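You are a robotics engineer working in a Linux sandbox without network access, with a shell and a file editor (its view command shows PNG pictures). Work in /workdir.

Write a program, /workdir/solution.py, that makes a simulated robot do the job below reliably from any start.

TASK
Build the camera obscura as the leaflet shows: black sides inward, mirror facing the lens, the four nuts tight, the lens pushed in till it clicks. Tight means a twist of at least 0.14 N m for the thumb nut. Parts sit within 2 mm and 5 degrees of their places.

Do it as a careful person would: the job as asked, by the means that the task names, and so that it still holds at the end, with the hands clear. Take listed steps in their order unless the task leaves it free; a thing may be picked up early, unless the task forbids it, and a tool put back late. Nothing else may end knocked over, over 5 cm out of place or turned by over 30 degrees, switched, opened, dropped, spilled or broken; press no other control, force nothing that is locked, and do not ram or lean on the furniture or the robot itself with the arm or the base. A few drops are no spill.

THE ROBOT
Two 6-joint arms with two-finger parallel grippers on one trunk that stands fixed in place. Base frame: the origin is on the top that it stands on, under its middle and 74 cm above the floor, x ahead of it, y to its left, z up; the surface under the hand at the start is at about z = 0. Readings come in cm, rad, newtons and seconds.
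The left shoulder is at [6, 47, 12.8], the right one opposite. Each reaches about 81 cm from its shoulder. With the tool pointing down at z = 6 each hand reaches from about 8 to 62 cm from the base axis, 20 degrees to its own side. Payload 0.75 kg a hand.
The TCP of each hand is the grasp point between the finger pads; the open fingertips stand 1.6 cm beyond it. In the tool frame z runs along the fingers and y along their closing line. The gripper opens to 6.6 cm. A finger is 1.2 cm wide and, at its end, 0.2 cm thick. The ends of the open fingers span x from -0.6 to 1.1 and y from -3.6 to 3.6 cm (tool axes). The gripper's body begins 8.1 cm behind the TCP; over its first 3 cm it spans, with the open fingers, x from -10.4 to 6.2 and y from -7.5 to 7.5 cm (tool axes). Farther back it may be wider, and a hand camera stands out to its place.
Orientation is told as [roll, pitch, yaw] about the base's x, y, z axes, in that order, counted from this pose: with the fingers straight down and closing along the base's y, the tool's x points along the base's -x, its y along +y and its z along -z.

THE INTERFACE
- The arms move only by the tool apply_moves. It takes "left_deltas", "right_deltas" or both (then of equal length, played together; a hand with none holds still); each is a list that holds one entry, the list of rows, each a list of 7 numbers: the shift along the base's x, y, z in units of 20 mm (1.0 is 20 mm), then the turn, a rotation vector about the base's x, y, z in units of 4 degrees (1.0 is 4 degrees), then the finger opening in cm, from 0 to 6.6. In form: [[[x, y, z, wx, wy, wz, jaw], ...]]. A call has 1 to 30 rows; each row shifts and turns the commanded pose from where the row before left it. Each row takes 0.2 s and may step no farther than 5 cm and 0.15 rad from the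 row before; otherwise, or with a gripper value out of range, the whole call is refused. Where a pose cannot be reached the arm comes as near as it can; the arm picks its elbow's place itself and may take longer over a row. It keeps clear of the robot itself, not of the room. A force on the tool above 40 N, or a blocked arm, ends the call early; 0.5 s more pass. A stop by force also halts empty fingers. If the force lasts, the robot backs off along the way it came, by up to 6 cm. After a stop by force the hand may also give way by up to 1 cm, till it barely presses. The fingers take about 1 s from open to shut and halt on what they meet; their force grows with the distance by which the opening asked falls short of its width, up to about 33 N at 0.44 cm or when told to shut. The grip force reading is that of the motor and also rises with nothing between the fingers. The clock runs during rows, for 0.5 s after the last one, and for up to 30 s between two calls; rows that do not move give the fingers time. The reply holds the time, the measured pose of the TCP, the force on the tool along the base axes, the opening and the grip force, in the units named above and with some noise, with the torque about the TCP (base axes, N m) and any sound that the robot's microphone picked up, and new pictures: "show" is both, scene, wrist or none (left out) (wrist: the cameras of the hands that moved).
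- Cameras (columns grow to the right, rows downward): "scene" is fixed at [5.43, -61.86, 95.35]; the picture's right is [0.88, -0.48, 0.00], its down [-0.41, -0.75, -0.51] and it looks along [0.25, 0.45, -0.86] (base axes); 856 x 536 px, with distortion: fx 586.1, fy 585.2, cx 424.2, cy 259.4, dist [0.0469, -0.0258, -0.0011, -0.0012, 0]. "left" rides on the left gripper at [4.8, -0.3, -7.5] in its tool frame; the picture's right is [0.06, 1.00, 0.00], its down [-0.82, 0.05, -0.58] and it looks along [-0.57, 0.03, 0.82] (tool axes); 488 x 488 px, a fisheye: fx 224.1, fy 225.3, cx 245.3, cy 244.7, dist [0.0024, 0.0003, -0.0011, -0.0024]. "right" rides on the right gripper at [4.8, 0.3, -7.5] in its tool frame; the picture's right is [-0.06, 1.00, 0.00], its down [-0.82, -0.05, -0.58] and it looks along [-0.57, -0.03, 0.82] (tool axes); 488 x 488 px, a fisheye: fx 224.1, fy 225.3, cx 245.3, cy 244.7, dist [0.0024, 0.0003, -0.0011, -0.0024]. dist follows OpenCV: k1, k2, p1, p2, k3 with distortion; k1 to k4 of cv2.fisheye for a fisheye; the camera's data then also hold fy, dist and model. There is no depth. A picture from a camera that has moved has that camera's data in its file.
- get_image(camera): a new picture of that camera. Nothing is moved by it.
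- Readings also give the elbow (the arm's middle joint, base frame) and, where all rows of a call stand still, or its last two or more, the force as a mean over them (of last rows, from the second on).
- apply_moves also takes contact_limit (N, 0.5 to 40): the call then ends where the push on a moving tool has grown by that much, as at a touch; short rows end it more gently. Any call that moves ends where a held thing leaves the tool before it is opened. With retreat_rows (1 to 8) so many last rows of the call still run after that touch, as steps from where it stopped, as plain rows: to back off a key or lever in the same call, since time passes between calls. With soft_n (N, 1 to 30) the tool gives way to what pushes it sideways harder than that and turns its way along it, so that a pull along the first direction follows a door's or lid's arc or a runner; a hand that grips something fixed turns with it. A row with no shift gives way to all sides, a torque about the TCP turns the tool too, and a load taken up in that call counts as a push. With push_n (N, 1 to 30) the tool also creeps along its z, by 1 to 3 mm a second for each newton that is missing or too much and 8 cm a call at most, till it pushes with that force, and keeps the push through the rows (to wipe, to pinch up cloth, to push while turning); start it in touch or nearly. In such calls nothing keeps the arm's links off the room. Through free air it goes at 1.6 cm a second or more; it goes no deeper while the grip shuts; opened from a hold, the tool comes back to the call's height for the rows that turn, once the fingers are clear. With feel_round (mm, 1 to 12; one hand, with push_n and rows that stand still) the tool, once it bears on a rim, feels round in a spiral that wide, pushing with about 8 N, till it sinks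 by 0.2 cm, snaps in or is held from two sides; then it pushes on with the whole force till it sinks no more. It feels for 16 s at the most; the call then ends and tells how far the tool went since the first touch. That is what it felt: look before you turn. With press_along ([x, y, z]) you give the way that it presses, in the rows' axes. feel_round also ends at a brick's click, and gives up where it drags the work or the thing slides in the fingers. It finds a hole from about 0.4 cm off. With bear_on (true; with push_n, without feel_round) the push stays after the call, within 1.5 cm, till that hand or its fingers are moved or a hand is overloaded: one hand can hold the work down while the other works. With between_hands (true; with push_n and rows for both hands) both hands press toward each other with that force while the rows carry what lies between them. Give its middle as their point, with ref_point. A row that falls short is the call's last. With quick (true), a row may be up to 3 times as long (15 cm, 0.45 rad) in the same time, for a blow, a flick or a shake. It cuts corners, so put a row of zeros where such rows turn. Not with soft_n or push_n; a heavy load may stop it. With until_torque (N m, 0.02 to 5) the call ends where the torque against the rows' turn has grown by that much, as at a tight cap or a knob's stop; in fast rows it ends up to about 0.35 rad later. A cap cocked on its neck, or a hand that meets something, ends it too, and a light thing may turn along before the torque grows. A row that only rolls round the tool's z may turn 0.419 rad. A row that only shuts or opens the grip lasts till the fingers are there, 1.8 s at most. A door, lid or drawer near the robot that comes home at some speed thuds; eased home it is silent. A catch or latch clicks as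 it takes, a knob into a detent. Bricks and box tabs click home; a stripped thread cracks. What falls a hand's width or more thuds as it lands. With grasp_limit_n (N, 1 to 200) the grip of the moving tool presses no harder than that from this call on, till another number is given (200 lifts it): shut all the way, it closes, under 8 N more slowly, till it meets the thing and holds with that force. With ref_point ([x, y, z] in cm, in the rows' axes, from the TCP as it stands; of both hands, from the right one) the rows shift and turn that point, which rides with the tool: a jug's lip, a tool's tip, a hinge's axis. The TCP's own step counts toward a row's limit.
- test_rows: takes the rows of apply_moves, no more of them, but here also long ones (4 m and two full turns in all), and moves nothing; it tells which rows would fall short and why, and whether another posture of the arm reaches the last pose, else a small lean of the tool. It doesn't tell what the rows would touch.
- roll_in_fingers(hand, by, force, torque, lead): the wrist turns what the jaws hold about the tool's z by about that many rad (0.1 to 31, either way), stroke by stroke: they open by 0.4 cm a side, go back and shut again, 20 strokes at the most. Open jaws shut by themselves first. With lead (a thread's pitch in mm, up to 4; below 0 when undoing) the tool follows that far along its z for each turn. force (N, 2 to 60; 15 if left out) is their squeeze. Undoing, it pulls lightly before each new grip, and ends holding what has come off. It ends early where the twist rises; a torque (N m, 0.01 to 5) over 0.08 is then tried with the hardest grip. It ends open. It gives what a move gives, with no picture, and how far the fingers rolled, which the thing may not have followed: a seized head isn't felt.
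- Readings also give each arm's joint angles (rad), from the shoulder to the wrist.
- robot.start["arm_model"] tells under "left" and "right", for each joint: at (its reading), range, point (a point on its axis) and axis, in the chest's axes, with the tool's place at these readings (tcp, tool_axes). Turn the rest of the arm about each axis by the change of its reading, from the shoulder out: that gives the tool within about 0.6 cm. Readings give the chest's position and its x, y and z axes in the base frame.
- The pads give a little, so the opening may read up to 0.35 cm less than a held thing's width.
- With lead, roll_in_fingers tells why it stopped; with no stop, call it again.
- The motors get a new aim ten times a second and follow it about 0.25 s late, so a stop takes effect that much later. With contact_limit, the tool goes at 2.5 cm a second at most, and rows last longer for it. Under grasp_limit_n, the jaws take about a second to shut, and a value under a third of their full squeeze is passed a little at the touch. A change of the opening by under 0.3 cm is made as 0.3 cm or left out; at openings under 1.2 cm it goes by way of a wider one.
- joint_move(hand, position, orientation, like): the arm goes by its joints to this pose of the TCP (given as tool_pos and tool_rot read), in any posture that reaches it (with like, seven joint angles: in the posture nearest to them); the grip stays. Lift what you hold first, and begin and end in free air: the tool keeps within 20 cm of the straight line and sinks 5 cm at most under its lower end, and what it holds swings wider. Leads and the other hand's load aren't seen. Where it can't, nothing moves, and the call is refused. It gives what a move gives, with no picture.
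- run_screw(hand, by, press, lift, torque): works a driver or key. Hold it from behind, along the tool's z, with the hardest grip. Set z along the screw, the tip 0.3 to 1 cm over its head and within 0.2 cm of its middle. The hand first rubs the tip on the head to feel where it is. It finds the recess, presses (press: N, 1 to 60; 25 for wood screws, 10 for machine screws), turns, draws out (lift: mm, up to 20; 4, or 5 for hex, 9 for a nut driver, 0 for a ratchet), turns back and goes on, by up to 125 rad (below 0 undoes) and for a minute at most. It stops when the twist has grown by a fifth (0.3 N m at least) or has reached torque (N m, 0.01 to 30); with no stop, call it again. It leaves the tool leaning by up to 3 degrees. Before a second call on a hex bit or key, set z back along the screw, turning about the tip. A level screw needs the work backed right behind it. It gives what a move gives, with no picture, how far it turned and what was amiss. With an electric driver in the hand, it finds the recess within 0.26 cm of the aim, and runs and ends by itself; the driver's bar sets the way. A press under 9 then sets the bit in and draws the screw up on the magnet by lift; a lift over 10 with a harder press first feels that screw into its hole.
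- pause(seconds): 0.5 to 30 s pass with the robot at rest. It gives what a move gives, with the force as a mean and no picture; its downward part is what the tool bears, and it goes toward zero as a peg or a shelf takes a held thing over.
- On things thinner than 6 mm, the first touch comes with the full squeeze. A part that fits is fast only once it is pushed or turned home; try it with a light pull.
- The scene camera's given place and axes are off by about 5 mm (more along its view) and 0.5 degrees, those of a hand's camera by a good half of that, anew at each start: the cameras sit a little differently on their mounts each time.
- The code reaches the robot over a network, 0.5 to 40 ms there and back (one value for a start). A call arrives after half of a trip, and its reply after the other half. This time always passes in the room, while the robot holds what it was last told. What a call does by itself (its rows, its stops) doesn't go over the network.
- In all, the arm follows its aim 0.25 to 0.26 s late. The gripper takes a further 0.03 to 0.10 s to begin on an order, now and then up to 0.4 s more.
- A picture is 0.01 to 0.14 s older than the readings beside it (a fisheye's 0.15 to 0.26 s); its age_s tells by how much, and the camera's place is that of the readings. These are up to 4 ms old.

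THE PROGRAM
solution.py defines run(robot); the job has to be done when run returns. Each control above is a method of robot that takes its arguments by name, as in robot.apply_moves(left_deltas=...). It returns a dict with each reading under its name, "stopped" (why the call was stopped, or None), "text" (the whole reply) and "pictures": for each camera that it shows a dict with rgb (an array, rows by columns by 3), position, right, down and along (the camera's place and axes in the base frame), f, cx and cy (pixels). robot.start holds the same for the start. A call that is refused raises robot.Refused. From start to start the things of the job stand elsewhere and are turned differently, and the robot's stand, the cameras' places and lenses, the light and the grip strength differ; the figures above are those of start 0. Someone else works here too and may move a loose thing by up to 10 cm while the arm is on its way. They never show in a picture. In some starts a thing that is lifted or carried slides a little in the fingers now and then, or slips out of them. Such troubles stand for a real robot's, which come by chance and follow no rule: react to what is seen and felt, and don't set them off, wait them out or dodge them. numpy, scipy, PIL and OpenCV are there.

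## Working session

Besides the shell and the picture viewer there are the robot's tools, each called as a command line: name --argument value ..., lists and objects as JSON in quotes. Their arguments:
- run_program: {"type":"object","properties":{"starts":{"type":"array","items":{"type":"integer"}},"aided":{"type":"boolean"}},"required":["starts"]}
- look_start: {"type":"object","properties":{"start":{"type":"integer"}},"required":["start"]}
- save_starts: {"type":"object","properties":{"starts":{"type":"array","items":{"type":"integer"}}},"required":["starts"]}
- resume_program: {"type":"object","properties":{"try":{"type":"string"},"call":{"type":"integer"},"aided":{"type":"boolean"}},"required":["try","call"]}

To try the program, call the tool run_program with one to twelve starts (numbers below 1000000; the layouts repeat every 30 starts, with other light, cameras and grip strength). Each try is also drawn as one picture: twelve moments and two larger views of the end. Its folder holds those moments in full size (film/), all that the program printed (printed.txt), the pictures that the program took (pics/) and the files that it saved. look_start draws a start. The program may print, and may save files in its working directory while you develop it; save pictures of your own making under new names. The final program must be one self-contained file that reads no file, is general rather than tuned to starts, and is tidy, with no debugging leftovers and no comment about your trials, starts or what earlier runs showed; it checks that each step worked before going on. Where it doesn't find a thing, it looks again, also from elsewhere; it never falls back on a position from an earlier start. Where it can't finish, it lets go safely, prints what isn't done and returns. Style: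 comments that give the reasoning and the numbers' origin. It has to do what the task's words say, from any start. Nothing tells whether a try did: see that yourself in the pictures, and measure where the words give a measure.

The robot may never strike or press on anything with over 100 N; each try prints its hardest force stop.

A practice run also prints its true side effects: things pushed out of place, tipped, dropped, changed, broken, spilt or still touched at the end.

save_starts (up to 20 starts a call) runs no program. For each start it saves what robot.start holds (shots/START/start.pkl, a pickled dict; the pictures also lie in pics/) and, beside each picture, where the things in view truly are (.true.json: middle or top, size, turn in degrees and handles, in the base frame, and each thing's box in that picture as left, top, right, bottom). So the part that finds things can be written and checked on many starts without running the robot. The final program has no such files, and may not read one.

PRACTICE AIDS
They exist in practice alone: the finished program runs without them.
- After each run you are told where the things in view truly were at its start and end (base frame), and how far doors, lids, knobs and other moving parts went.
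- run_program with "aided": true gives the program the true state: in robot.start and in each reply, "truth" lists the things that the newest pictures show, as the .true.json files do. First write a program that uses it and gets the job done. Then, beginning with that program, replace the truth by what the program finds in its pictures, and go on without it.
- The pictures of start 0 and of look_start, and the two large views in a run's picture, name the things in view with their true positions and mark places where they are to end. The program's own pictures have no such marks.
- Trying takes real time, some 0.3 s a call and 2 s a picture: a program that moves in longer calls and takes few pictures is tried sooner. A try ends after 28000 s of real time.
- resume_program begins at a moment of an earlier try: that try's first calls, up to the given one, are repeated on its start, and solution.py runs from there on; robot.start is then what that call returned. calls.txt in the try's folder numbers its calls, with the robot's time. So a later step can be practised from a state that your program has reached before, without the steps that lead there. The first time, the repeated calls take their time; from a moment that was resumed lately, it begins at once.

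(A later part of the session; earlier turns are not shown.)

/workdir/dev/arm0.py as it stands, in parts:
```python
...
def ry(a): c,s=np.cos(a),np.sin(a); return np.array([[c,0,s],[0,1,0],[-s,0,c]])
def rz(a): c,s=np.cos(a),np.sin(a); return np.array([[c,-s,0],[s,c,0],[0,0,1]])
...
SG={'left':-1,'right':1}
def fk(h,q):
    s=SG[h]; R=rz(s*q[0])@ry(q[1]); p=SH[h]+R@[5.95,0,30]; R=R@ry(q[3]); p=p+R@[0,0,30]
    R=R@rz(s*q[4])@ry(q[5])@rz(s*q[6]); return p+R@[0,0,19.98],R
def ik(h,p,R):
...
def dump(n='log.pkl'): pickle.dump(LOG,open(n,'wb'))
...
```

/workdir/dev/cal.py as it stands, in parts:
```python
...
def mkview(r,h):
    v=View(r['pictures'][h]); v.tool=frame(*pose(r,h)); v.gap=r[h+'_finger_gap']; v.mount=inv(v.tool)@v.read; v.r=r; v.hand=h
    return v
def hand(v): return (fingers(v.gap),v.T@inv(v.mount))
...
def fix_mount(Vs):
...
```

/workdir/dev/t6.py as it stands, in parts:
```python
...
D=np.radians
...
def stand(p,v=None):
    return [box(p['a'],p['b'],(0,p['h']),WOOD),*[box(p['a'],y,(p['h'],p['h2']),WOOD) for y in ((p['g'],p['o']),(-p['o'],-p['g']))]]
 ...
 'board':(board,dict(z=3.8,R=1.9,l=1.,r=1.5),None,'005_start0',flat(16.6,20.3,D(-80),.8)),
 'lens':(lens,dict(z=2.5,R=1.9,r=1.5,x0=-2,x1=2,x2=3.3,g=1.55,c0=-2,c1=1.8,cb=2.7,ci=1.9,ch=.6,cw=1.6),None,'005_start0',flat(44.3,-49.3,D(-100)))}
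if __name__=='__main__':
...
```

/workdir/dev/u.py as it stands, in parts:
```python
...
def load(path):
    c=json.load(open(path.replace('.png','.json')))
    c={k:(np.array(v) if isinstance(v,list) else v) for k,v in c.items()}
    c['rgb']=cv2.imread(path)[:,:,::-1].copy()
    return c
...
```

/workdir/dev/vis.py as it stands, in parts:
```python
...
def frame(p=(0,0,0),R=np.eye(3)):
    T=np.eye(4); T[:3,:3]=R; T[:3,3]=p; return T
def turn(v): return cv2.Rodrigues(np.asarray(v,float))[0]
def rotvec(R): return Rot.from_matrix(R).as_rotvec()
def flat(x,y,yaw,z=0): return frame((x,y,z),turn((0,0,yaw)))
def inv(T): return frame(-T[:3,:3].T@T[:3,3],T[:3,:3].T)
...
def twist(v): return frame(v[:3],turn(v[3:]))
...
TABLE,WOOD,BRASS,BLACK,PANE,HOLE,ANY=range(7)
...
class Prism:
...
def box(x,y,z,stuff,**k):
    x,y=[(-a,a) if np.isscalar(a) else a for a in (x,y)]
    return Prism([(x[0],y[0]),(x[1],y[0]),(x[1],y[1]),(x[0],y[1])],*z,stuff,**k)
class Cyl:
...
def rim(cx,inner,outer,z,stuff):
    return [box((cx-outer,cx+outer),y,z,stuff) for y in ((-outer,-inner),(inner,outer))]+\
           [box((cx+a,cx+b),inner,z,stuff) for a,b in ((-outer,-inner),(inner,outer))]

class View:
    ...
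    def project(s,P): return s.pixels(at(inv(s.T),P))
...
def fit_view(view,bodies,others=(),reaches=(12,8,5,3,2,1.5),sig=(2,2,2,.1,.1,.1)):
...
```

View /workdir/dev/a.png

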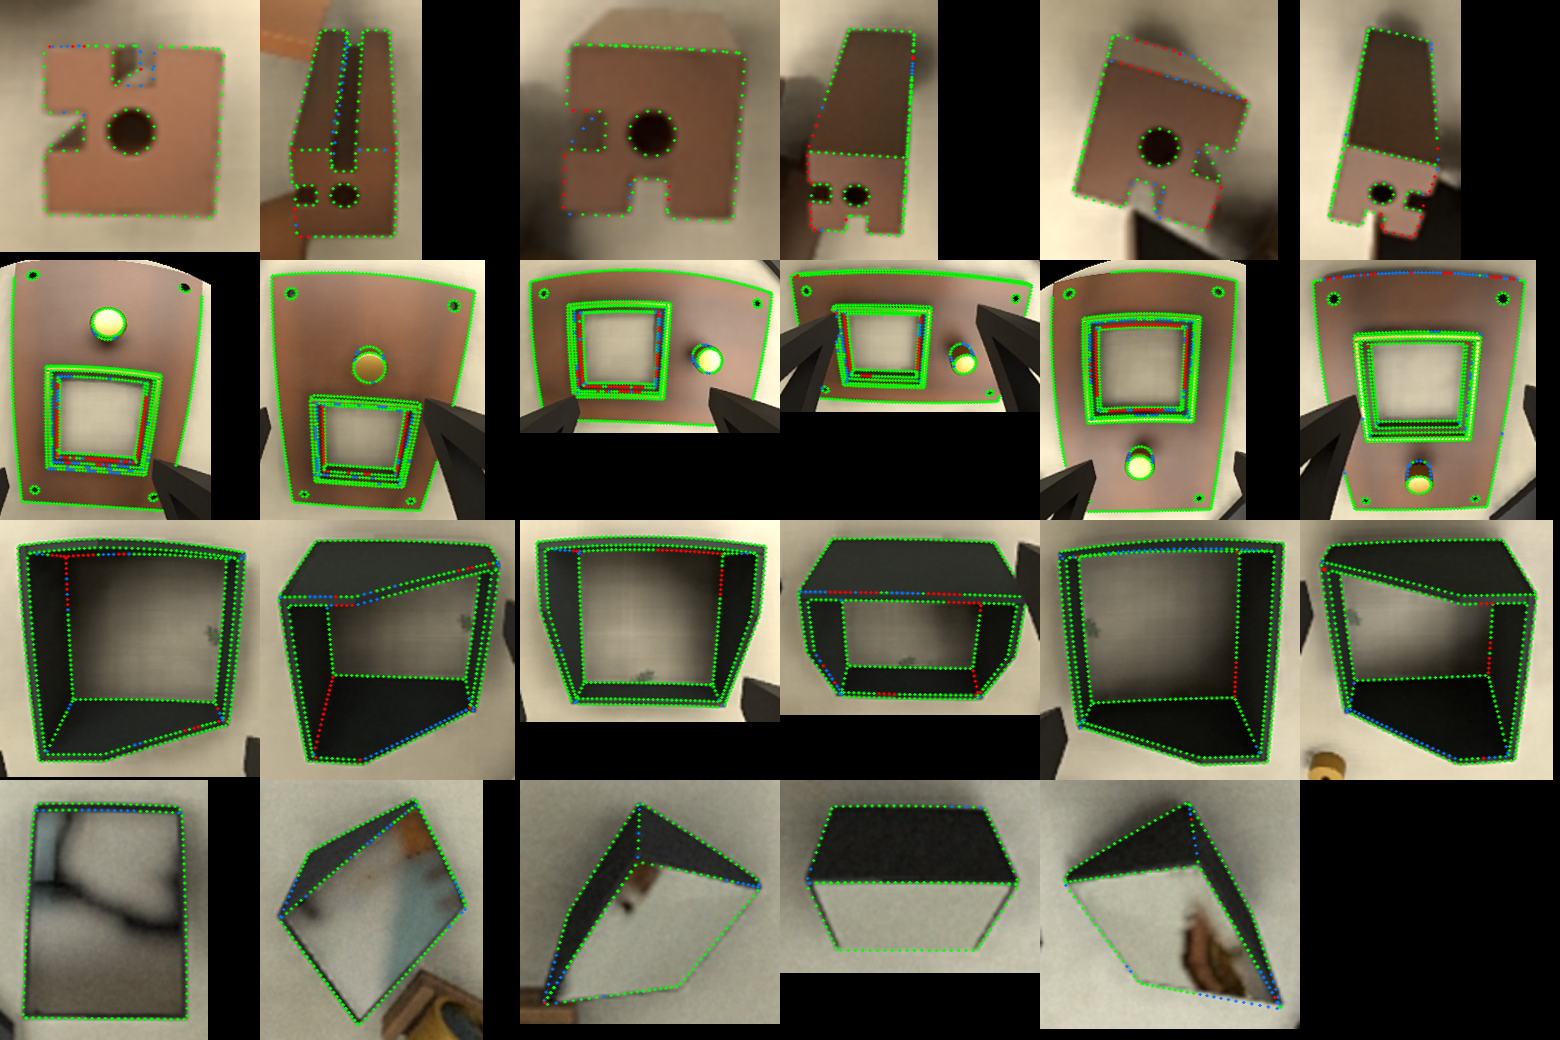

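```bash
cd /workdir/dev; python3 - <<'E'
s=open('t6.py').read()
s=s.replace(""" 'lens':(lens""",""" 'end':(lambda p,v=None:stand(p)+[box(3.65,(p['y']-.2,p['y']+.2),(.8,8.4),WOOD,faces=[((0,1,0),BLACK)])],dict(a=2.7,b=2.6,h=.6,h2=1.9,g=.3,o=.9,y=0.),None,'005_start0',flat(30.4,29.8,D(-99))),
 'lens':(lens""").replace("flat(44.3,-49.3,D(-100))","flat(44.0,-49.3,D(-14))")
open('t6.py','w').write(s)
E
python3 t6.py screen board end lens; python3 t6.py nut >/dev/null;  python3 t6.py nut screen board end lens >/dev/null
```

```text
screen
i=2.512(0.007) z=0.807(0.015)
[0.67 0.89]
board
z=3.803(0.041) R=1.866(0.034) l=0.997(0.019) r=1.557(0.029)
[0.55 0.51 0.37 0.64 0.78 0.84]
end
a=2.997(0.013) b=3.008(0.011) h=0.726(0.042) h2=1.795(0.049) g=0.260(0.017) o=1.161(0.013) y=0.005(0.019)
[0.78 0.74 0.87 0.72 0.74 0.79]
lens
z=2.203(0.101) R=2.034(0.048) r=1.587(0.067) x0=-2.016(0.204) x1=1.954(0.202) x2=3.283(0.212) g=2.047(0.053) c0=-1.895(0.207) c1=2.145(0.211) cb=2.750(0.066) ci=1.892(0.065) ch=0.749(0.182) cw=1.416(0.109)
[0.45 0.32 0.48 0.36 0.33 0.34]/workdir/dev/vis.py:160: RuntimeWarning: invalid value encountered in scalar divide
  return np.mean((np.abs(r)<.8)&(w0>0)),np.sqrt((w*r*r).sum()/w.sum())
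/workdir/dev/vis.py:160: RuntimeWarning: invalid value encountered in scalar divide
  return np.mean((np.abs(r)<.8)&(w0>0)),np.sqrt((w*r*r).sum()/w.sum())
```

View /workdir/dev/a.png

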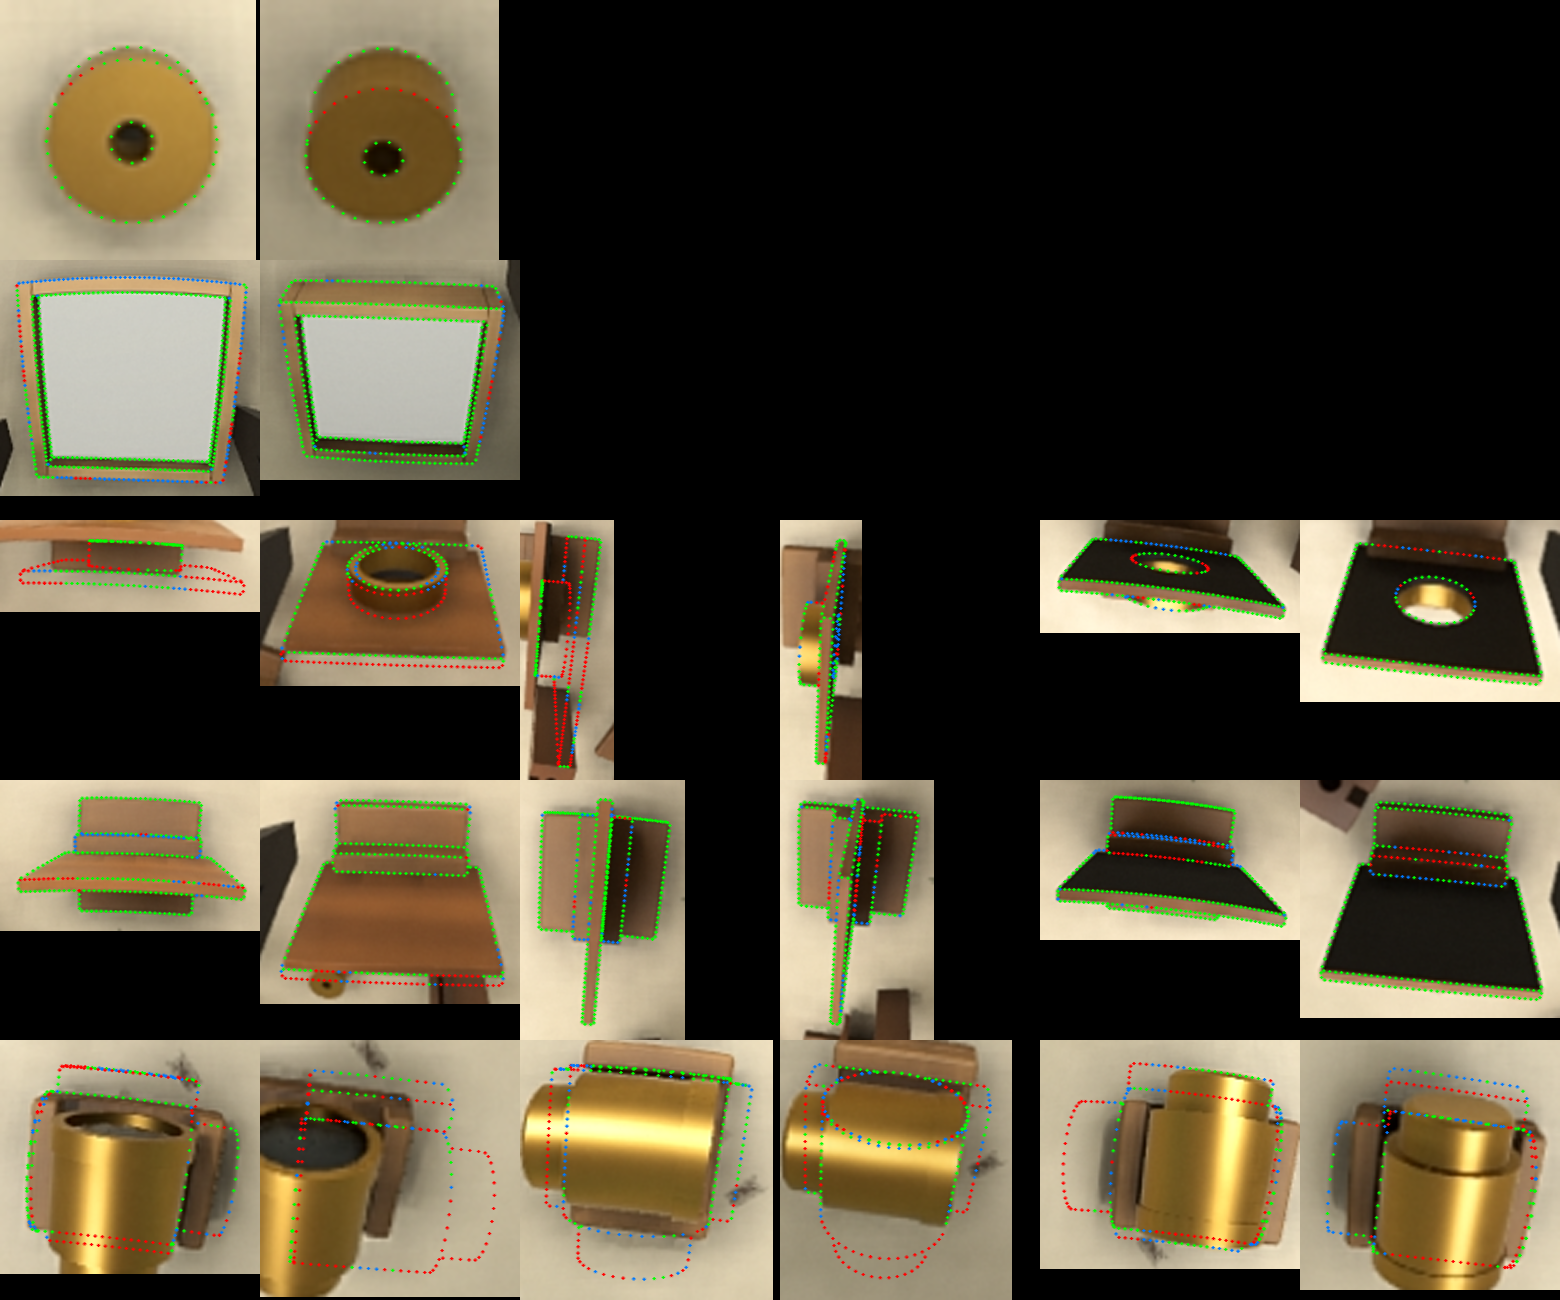

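```bash
cd /workdir/dev; cat > parts.py <<'E'
from vis import *
RODS=[(a*7.2,b*4.3) for a in (1,-1) for b in (1,-1)]
BASE=[box(9.5,6.4,(0,1.15),WOOD),box(9.22,6.1,(1.15,1.6),WOOD),box(6,4,(1.6,1.61),BLACK),*rim(2,2.78,3.06,(1.6,2),BRASS),*[Cyl(c,.21,1.6,11,BRASS) for c in RODS]]
POST=[box((-1.1,.6),(-1.1,.6),(0,8),WOOD),box((.6,1.1),(-1.1,-.25),(0,8),WOOD),box((-1.1,-.25),(.6,1.1),(0,8),WOOD),box((.6,1.1),(.25,1.1),(0,8),WOOD),box((.25,.6),(.6,1.1),(0,8),WOOD),Cyl((0,0),.295,7.9,8.005,HOLE)]
TOP=[box((-8.3,-.6),5.4,(0,.8),WOOD),box((4.6,8.3),5.4,(0,.8),WOOD),box((-.6,4.6),(2.6,5.4),(0,.8),WOOD),box((-.6,4.6),(-5.4,-2.6),(0,.8),WOOD),*rim(2,2.98,3.23,(.8,1.32),BRASS),Cyl((-3.65,0),.76,1.4,2.7,BRASS),*[Cyl(c,.3,.75,.805,HOLE) for c in RODS]]
HOOD=[box((-3.6,-3.33),3.6,(0,5.5),BLACK),box((3.33,3.6),3.33,(0,2.15),BLACK),*[Prism([(0,-3.33),(0,3.6),(2,3.6),(5.5,-1.3),(5.5,-3.33)],*y,BLACK,axis='y') for y in ((-3.6,-3.33),(3.33,3.6))]]
MIRROR=[Prism([(0,-2.7),(0,2.7),(6.2,2.7),(.9,-2.7)],-2.7,2.7,BLACK,axis='y',faces=[((-1,0,1),ANY)])]
SCREEN=[*rim(0,2.5,2.9,(0,1.4),WOOD),box(2.5,2.5,(0,.8),PANE)]
NUT=[Cyl((0,0),1,0,1.2,BRASS),Cyl((0,0),.23,1.1,1.205,HOLE)]
def panel(h): return [box(h,.2,(0,7.6),WOOD,faces=[((0,1,0),BLACK)])]
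SIDE,END=panel(6.55),panel(3.65)
STAND=[box(3,3,(0,.75),WOOD),*[box(3,y,(.75,1.8),WOOD) for y in ((.26,1.16),(-1.16,-.26))]]
SH={'camera base':BASE,'grooved post':POST,'top plate':TOP,'viewing hood':HOOD,'mirror block':MIRROR,'frosted screen':SCREEN,'thumb nut':NUT,'side panel':SIDE,'end panel':END}
import json
def truth(s):
    th={}
    for c in ('scene','left','right'):
        for t in json.load(open(f'/workdir/shots/{s%30}/pics/000_{c}.true.json'))['things']: th[(t['name'],tuple(t['centre']))]=t
    return list(th.values())
def bodies(s,skip=()):
    out=[]
    for t in truth(s):
        n=t['name']
        if n in SH and n not in skip:
            x,y,_=t['centre']; a=np.radians(t['yaw'])
            out.append((SH[n],flat(x,y,a,t['foot_top_z'][0])))
            if 'panel' in n: out.append((STAND,flat(x,y,a)))
    return out
E
cat > t7.py <<'E'
from cal import *
from parts import *
from arm0 import fk,ik
from scipy.optimize import least_squares
out=[]
for run,s in (('005_start0',0),('008_start3',3)):
    B=bodies(s,skip=('mirror block','frosted screen') if s==0 else ())
    L=[r for r in pickle.load(open(f'../runs/{run}/log.pkl','rb')) if r and r['pictures'].get(r['hand']) and r['tag'] not in ('jaw','')]
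    Vs=fix_mount([mkview(r,r['hand']) for r in L]); last={}
    for v in Vs:
        vis=[b for b in B if np.linalg.norm(v.project(b[1][:3,3])-[244,200])<215 and np.linalg.norm(b[1][:3,3]-v.T[:3,3])<45]
        T0=v.T.copy(); best=(0,)
        cands=[T0]
        if v.hand in last:
            dR,dp=last[v.hand]; cands=[frame(v.tool[:3,3]+dp,dR@v.tool[:3,:3])@v.mount]
        cands+=[cands[0]@twist(np.r_[0,0,0,sg*.05*e]) for e in np.eye(3) for sg in (1,-1)]
        for c in cands:
            v.T=c.copy()
            try: q,_=fit_view(v,vis,reaches=(16,10,6,3,2),sig=(1,1,1,.06,.06,.06))
            except Exception as e: continue
            if q>best[0]: best=(q,v.T.copy())
            if q>.68: break
        if best[0]>.55:
            T=best[1]@inv(v.mount); last[v.hand]=(T[:3,:3]@v.tool[:3,:3].T,T[:3,3]-v.tool[:3,3])
            out.append((s,v.hand,v.r['tag'],v.tool,T,best[0],len(vis),v.r[v.hand+'_wrist_force']))
        print(s,v.hand[0],v.r['tag'],round(best[0],2),len(vis),end='; ',flush=True)
pickle.dump(out,open('errs.pkl','wb'))
E
time python3 t7.py 2>&1 | tail -5
```

```text
0 r lens 0.85 1; 0 r lens 0.92 2; 0 r lens 1.0 2; 0 r lens 0.82 4; 0 r lens 0.91 3; 0 r mirror 0 0; 
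numpy/_core/fromnumeric.py:3860: RuntimeWarning: Mean of empty slice.
  return _methods._mean(a, axis=axis, dtype=dtype,
numpy/_core/_methods.py:144: RuntimeWarning: invalid value encountered in scalar divide
  ret = ret.dtype.type(ret / rcount)
0 r mirror 0 1; 0 r mirror 0.81 1; 0 r mirror 0.44 1; 0 r mirror 0.91 3; 0 r mirror 0.87 3; 0 r screen 0 1; 0 r screen 0 0; 0 r screen 0 2; 0 r screen 0.25 1; 0 l post 0.71 10; 0 l post 0.66 11; 0 l post 0.65 12; 0 l post 0.7 12; 0 l post 0.55 11; 0 l post 0.64 11; 0 l board 0.77 10; 0 l board 0.67 11; 0 l board 0.65 10; 0 l board 0.65 11; 0 l board 0.8 3; 0 l board 0.62 6; 0 l end 0.72 11; 0 l end 0.78 11; 0 l end 0.7 11; 0 l end 0.7 11; 0 l end 0.62 8; 0 l end 0.71 10; 0 l side 0.7 13; 0 l side 0.64 13; 0 l side 0.72 8; 0 l side 0.68 11; 0 l side 0.64 10; 0 l side 0.6 11; 3 r base 0.83 11; 3 r base 0.85 12; 3 r base 0.69 10; 3 r base 0.86 11; 3 r base 0.87 11; 3 r base 0.7 10; 3 r base 0.78 11; 3 r base 0.84 10; 3 r base 0.78 8; 3 r base 0.79 12; 3 r base 0.84 10; 3 r base 0.8 9; 3 r base 0.88 8; 3 r base 0.88 13; 3 r base 0.74 7; 3 l base 0.83 12; 3 l base 0.83 11; 3 l base 0.84 11; 3 l base 0.8 11; 3 l base 0.73 9; 3 l base 0.8 6; 3 l base 0.76 12; 3 l base 0.78 4; 3 l base 0.82 5; 3 l base 0.82 13; 3 l base 0.83 4; 3 l base 0.83 9; 3 l base 0.86 15; 3 l base 0.72 5; 3 r mirror 0.8 3; 3 r mirror 0.8 4; 3 r mirror 0.76 6; 3 r mirror 0.7 6; 3 r mirror 0.78 4; 3 r hand 0.82 4; 3 r hand 0.82 4; 
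real	1m19.683s
user	1m19.484s
sys	0m0.340s
```

```bash
cd /workdir/dev; cat > t8.py <<'E'
from cal import *
from arm0 import fk,ik,SH,SG,rz,ry
from scipy.optimize import least_squares
D=pickle.load(open('errs.pkl','rb'))
IX=[0,1,3,4,5,6]
def grav(h,q):
    s=SG[h]; a2=q[1]; a3=q[1]+q[3]
    R=ry(a3); Rt=R@rz(s*q[4])@ry(q[5]); Re=Rt@rz(s*q[6])
    pe=ry(a2)@[5.95,0,30]; pw=pe+R@[0,0,30]; cg=pw+Re@[-1.,0,8]
    masses=[(.8,pe*.7,1),(.75,(pe+pw)/2,2),(.85,cg,5)]
    ax=[(np.zeros(3),np.array([0,1.,0]),1),(pe,np.array([0,1.,0]),2),(pw,s*R[:,2],3),(pw,(R@rz(s*q[4]))[:,1],4),(pw,s*Rt[:,2],5)]
    return np.array([0]+[sum(m*np.cross(c-p,[0,0,-9.81])@a/100 for m,c,l in masses if l>=k) for p,a,k in ax])
def model(x,h,q,mode):
    d=np.array(q,float); d[IX]+=x[:6]+grav(h,q)*np.r_[0,x[6:11]]*('g' in mode)
    T=frame(*fk(h,d))
    if 'b' in mode: T=frame(SH[h]+x[11:14],turn(np.r_[x[20:22],0]))@frame(-SH[h])@T
    if 't' in mode: T=T@twist(x[14:20])
    return T
if __name__=='__main__':
 for s in (0,3):
  for h in ('left','right'):
    d=[e for e in D if e[0]==s and e[1]==h and e[6]>=3 and e[5]>.66]
    Q=[ik(h,e[3][:3,3],e[3][:3,:3]) for e in d]
    for mode in ('','g','b','t','gt','gb','gbt'):
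        def res(x):
            r=[]
            for e,q in zip(d,Q):
                T=model(x,h,q,mode); r+=list(T[:3,3]-e[4][:3,3])+list(np.degrees(rotvec(T[:3,:3]@e[4][:3,:3].T))*.4)
            return np.r_[r,x*np.r_[[1]*6,[2]*5,[.05]*6,[2]*5]]
        o=least_squares(res,np.zeros(22),loss='soft_l1',f_scale=.15); r=res(o.x)[:-22].reshape(-1,6)
        x=o.x
        print(s,h,len(d),mode.ljust(3),'mad',np.round(np.median(abs(r),0)*1.48/[1,1,1,.4,.4,.4],2),'off',np.round(np.degrees(x[:6]),1),'g',np.round(np.degrees(x[6:11]),1),'b',np.round(x[11:14],1),np.round(np.degrees(x[20:22]),1),'t',np.round(x[14:17],1),np.round(np.degrees(x[17:20]),1))
E
python3 t8.py | sed 's/  */ /g; s/\[ /[/g'
```

```text
0 left 13 mad [0.17 0.17 0.12 0.43 0.22 0.13] off [-0.6 1. -1.6 -1.5 3.1 1.2] g [0. 0. 0. 0. 0.] b [0. 0. 0.] [0. 0.] t [0. 0. 0.] [0. 0. 0.]
0 left 13 g mad [0.14 0.17 0.07 0.4 0.14 0.17] off [-0.6 1.7 -1.4 -1.5 3.1 1.2] g [-0.1 -0.1 0.8 1.1 0.1] b [0. 0. 0.] [0. 0.] t [0. 0. 0.] [0. 0. 0.]
0 left 13 b mad [0.08 0.1 0.09 0.38 0.26 0.11] off [0.5 -0.3 -0.4 -1.8 2.9 2.4] g [0. 0. -0. -0. 0.] b [0.8 -0. 0. ] [0.1 0.5] t [0. 0. 0.] [-0. -0. 0.]
0 left 13 t mad [0.06 0.19 0.08 0.21 0.21 0.17] off [-0.4 0.4 -3.3 -1.6 5.3 1.1] g [-0. -0. 0. 0. -0.] b [-0. -0. -0.] [0. 0.] t [0. 0.1 1.2] [0.3 0.2 -0.3]
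0 left 13 gt mad [0.09 0.17 0.08 0.32 0.14 0.13] off [-0.5 1.4 -1.5 -1.7 3.5 1.1] g [-0.1 -0.1 -1.1 0.4 0. ] b [-0. 0. 0.] [0. 0.] t [0.1 0. 0.3] [0.3 0.2 -0.3]
0 left 13 gb mad [0.05 0.08 0.09 0.44 0.2 0.12] off [0.5 0.5 0.3 -1.7 1.6 2.4] g [-0.1 0. 0.8 1.6 0.1] b [0.8 -0. 0.6] [0.1 0.5] t [0. 0. -0.] [-0. -0. 0.]
0 left 13 gbt mad [0.04 0.06 0.09 0.24 0.13 0.14] off [0.5 0.7 0.5 -1.8 1.2 1.9] g [-0.1 0. -0.9 0.6 -0. ] b [0.8 -0.1 1.1] [0.2 0.4] t [0.1 0.1 0.2] [0.3 0.1 -0.5]
0 right 22 mad [0.11 0.2 0.22 0.23 0.4 0.14] off [0.6 1.1 -1.5 -3. 2.5 -2.7] g [0. 0. 0. 0. 0.] b [0. 0. 0.] [0. 0.] t [0. 0. 0.] [0. 0. 0.]
0 right 22 g mad [0.11 0.18 0.09 0.27 0.3 0.13] off [0.6 2. -2.9 -3. 2.5 -2.7] g [-0.2 0.4 0.6 0. 0.1] b [0. 0. 0.] [0. 0.] t [0. 0. 0.] [0. 0. 0.]
0 right 22 b mad [0.07 0.05 0.12 0.29 0.33 0.15] off [1. 0.2 -0.3 -3. 2.3 -2.4] g [0. 0. 0. 0. -0.] b [0.6 0.1 -0. ] [0. 0.] t [-0. -0. -0.] [0. 0. 0.]
0 right 22 t mad [0.11 0.19 0.12 0.29 0.28 0.13] off [0.7 0.7 -2.1 -3.1 3.4 -2.1] g [-0. 0. -0. 0. 0.] b [-0. 0. 0.] [0. 0.] t [0. -0. 0.6] [-0.2 0.1 -0.5]
0 right 22 gt mad [0.09 0.2 0.09 0.33 0.22 0.17] off [0.7 1.5 -2.5 -3.1 2.7 -2.1] g [-0.1 0.3 -1.3 -0.3 0. ] b [-0. 0. -0.] [0. 0.] t [0. -0. 0.2] [-0.2 0.2 -0.5]
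0 right 22 gb mad [0.05 0.05 0.08 0.33 0.41 0.14] off [1. 1.1 -1.6 -3. 1.6 -2.3] g [-0.1 0.5 1.9 -0.2 0.1] b [0.6 0.1 0.3] [0. -0.] t [-0. -0. 0.] [0. 0. 0.]
0 right 22 gbt mad [0.06 0.04 0.07 0.34 0.23 0.19] off [1. 1. -1.5 -3. 1.7 -1.9] g [-0.1 0.5 -0.8 -1.1 0. ] b [0.6 0.2 0.6] [-0. -0.1] t [0.1 0. 0.3] [-0.2 0.2 -0.5]
3 left 14 mad [0.12 0.08 0.08 0.22 0.23 0.1 ] off [1.6 0.5 -0.2 -3.5 -1.5 1.4] g [0. 0. 0. 0. 0.] b [0. 0. 0.] [0. 0.] t [0. 0. 0.] [0. 0. 0.]
3 left 14 g mad [0.12 0.08 0.05 0.21 0.25 0.09] off [1.6 0.7 -2.7 -3.5 -1.4 1.4] g [-0. 0.7 0.1 -0.4 0.8] b [0. 0. 0.] [0. 0.] t [0. 0. 0.] [0. 0. 0.]
3 left 14 b mad [0.13 0.09 0.07 0.15 0.08 0.11] off [0.9 1.7 0.4 -3.4 -1.8 0.7] g [0. -0. -0. -0. -0.] b [-0.6 -0.3 0.1] [-1.4 -0.4] t [-0. 0. 0.] [0. 0. 0.]
3 left 14 t mad [0.04 0.03 0.04 0.2 0.13 0.07] off [1.6 0.8 -0.3 -3.5 -1.5 1.1] g [-0. 0. 0. 0. -0.] b [0. -0. -0.] [0. 0.] t [0.1 -0. -0.2] [0. -0.2 -0.3]
3 left 14 gt mad [0.04 0.03 0.02 0.21 0.16 0.11] off [1.6 1.3 -0.9 -3.5 -1.6 1.1] g [-0.1 0.2 -0.5 -0.7 0.6] b [0. 0. -0.] [0. 0.] t [0.2 -0. -0.2] [0. -0.1 -0.3]
3 left 14 gb mad [0.11 0.07 0.05 0.13 0.05 0.11] off [0.9 3.5 -2.3 -3.3 -1.9 0.7] g [-0. 0.7 0.7 -0.6 0.7] b [-0.6 -0.1 0.3] [-2.3 -0.7] t [0. -0. -0.] [0. 0. 0.]
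3 left 14 gbt mad [0.03 0.03 0.02 0.08 0.1 0.11] off [0.7 1. -0.9 -3.5 -1.7 0.4] g [-0.1 0.2 -0.8 -0.6 0.5] b [-0.8 -0.2 -0. ] [0.4 0.1] t [0.2 0. -0.3] [-0. -0.2 -0.1]
3 right 22 mad [0.14 0.16 0.1 0.12 0.24 0.18] off [0.3 0.8 -0.3 -2.3 0.7 -1.2] g [0. 0. 0. 0. 0.] b [0. 0. 0.] [0. 0.] t [0. 0. 0.] [0. 0. 0.]
3 right 22 g mad [0.13 0.12 0.09 0.17 0.27 0.18] off [0.2 0.8 -2.7 -2.3 0.7 -1.2] g [-0. 0.7 0.2 -0.4 1.1] b [0. 0. 0.] [0. 0.] t [0. 0. 0.] [0. 0. 0.]
3 right 22 b mad [0.13 0.14 0.09 0.12 0.23 0.14] off [0.4 0.7 0.4 -1.9 0.4 -1.1] g [0. -0. -0. -0. 0.] b [0.3 0.1 0.1] [-0. -0.5] t [-0. 0. 0.] [-0. 0. 0.]
3 right 22 t mad [0.08 0.07 0.08 0.21 0.2 0.1 ] off [0.2 1. -0.2 -2.3 0.6 -1. ] g [-0. 0. 0. 0. -0.] b [-0. -0. 0.] [0. 0.] t [0.1 -0. -0.2] [0.1 -0.2 -0.2]
3 right 22 gt mad [0.07 0.07 0.08 0.2 0.15 0.12] off [0.2 1. -1.8 -2.3 0.5 -1. ] g [-0. 0.5 -0.5 -0.6 1.1] b [0. -0. 0.] [0. 0.] t [0.1 -0. -0.2] [0.2 -0.1 -0.2]
3 right 22 gb mad [0.12 0.09 0.07 0.2 0.29 0.13] off [0.3 0.9 -1.8 -2. 0.4 -1.2] g [-0. 0.6 0.5 -0.3 1.1] b [0.2 0.1 0.1] [0.1 -0.5] t [0. -0. 0.] [0. 0. 0.]
3 right 22 gbt mad [0.06 0.03 0.04 0.17 0.17 0.12] off [0.5 0.2 -0.1 -1.9 0.6 -0.9] g [0. 0.1 -0.7 -0.8 1.1] b [0.4 0.2 -0.4] [-0.3 -0.3] t [0.2 0. -0.4] [0.1 -0.1 -0.2]
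```

```bash
cd /workdir; ls; ls dev; wc -l dev/*.py; ls runs
```

```text
dev
pics
runs
shots
solution.py
start0
__pycache__
a.png
arm0.py
b.png
cal.py
errs.pkl
mont.py
mont0.png
mont1.png
mont2.png
mont3.png
mont4.png
parts.py
t1.py
t2.py
t3.py
t4.py
t5.py
t6.py
t7.py
t8.py
tab.py
u.py
vis.py
   50 dev/arm0.py
   60 dev/cal.py
   11 dev/mont.py
   28 dev/parts.py
   14 dev/t1.py
   28 dev/t2.py
   10 dev/t3.py
   10 dev/t4.py
   15 dev/t5.py
   51 dev/t6.py
   27 dev/t7.py
   32 dev/t8.py
   18 dev/tab.py
   31 dev/u.py
  188 dev/vis.py
  573 total
002_start1
004_start0
005_start0
006_start0
007_start3
008_start3
```

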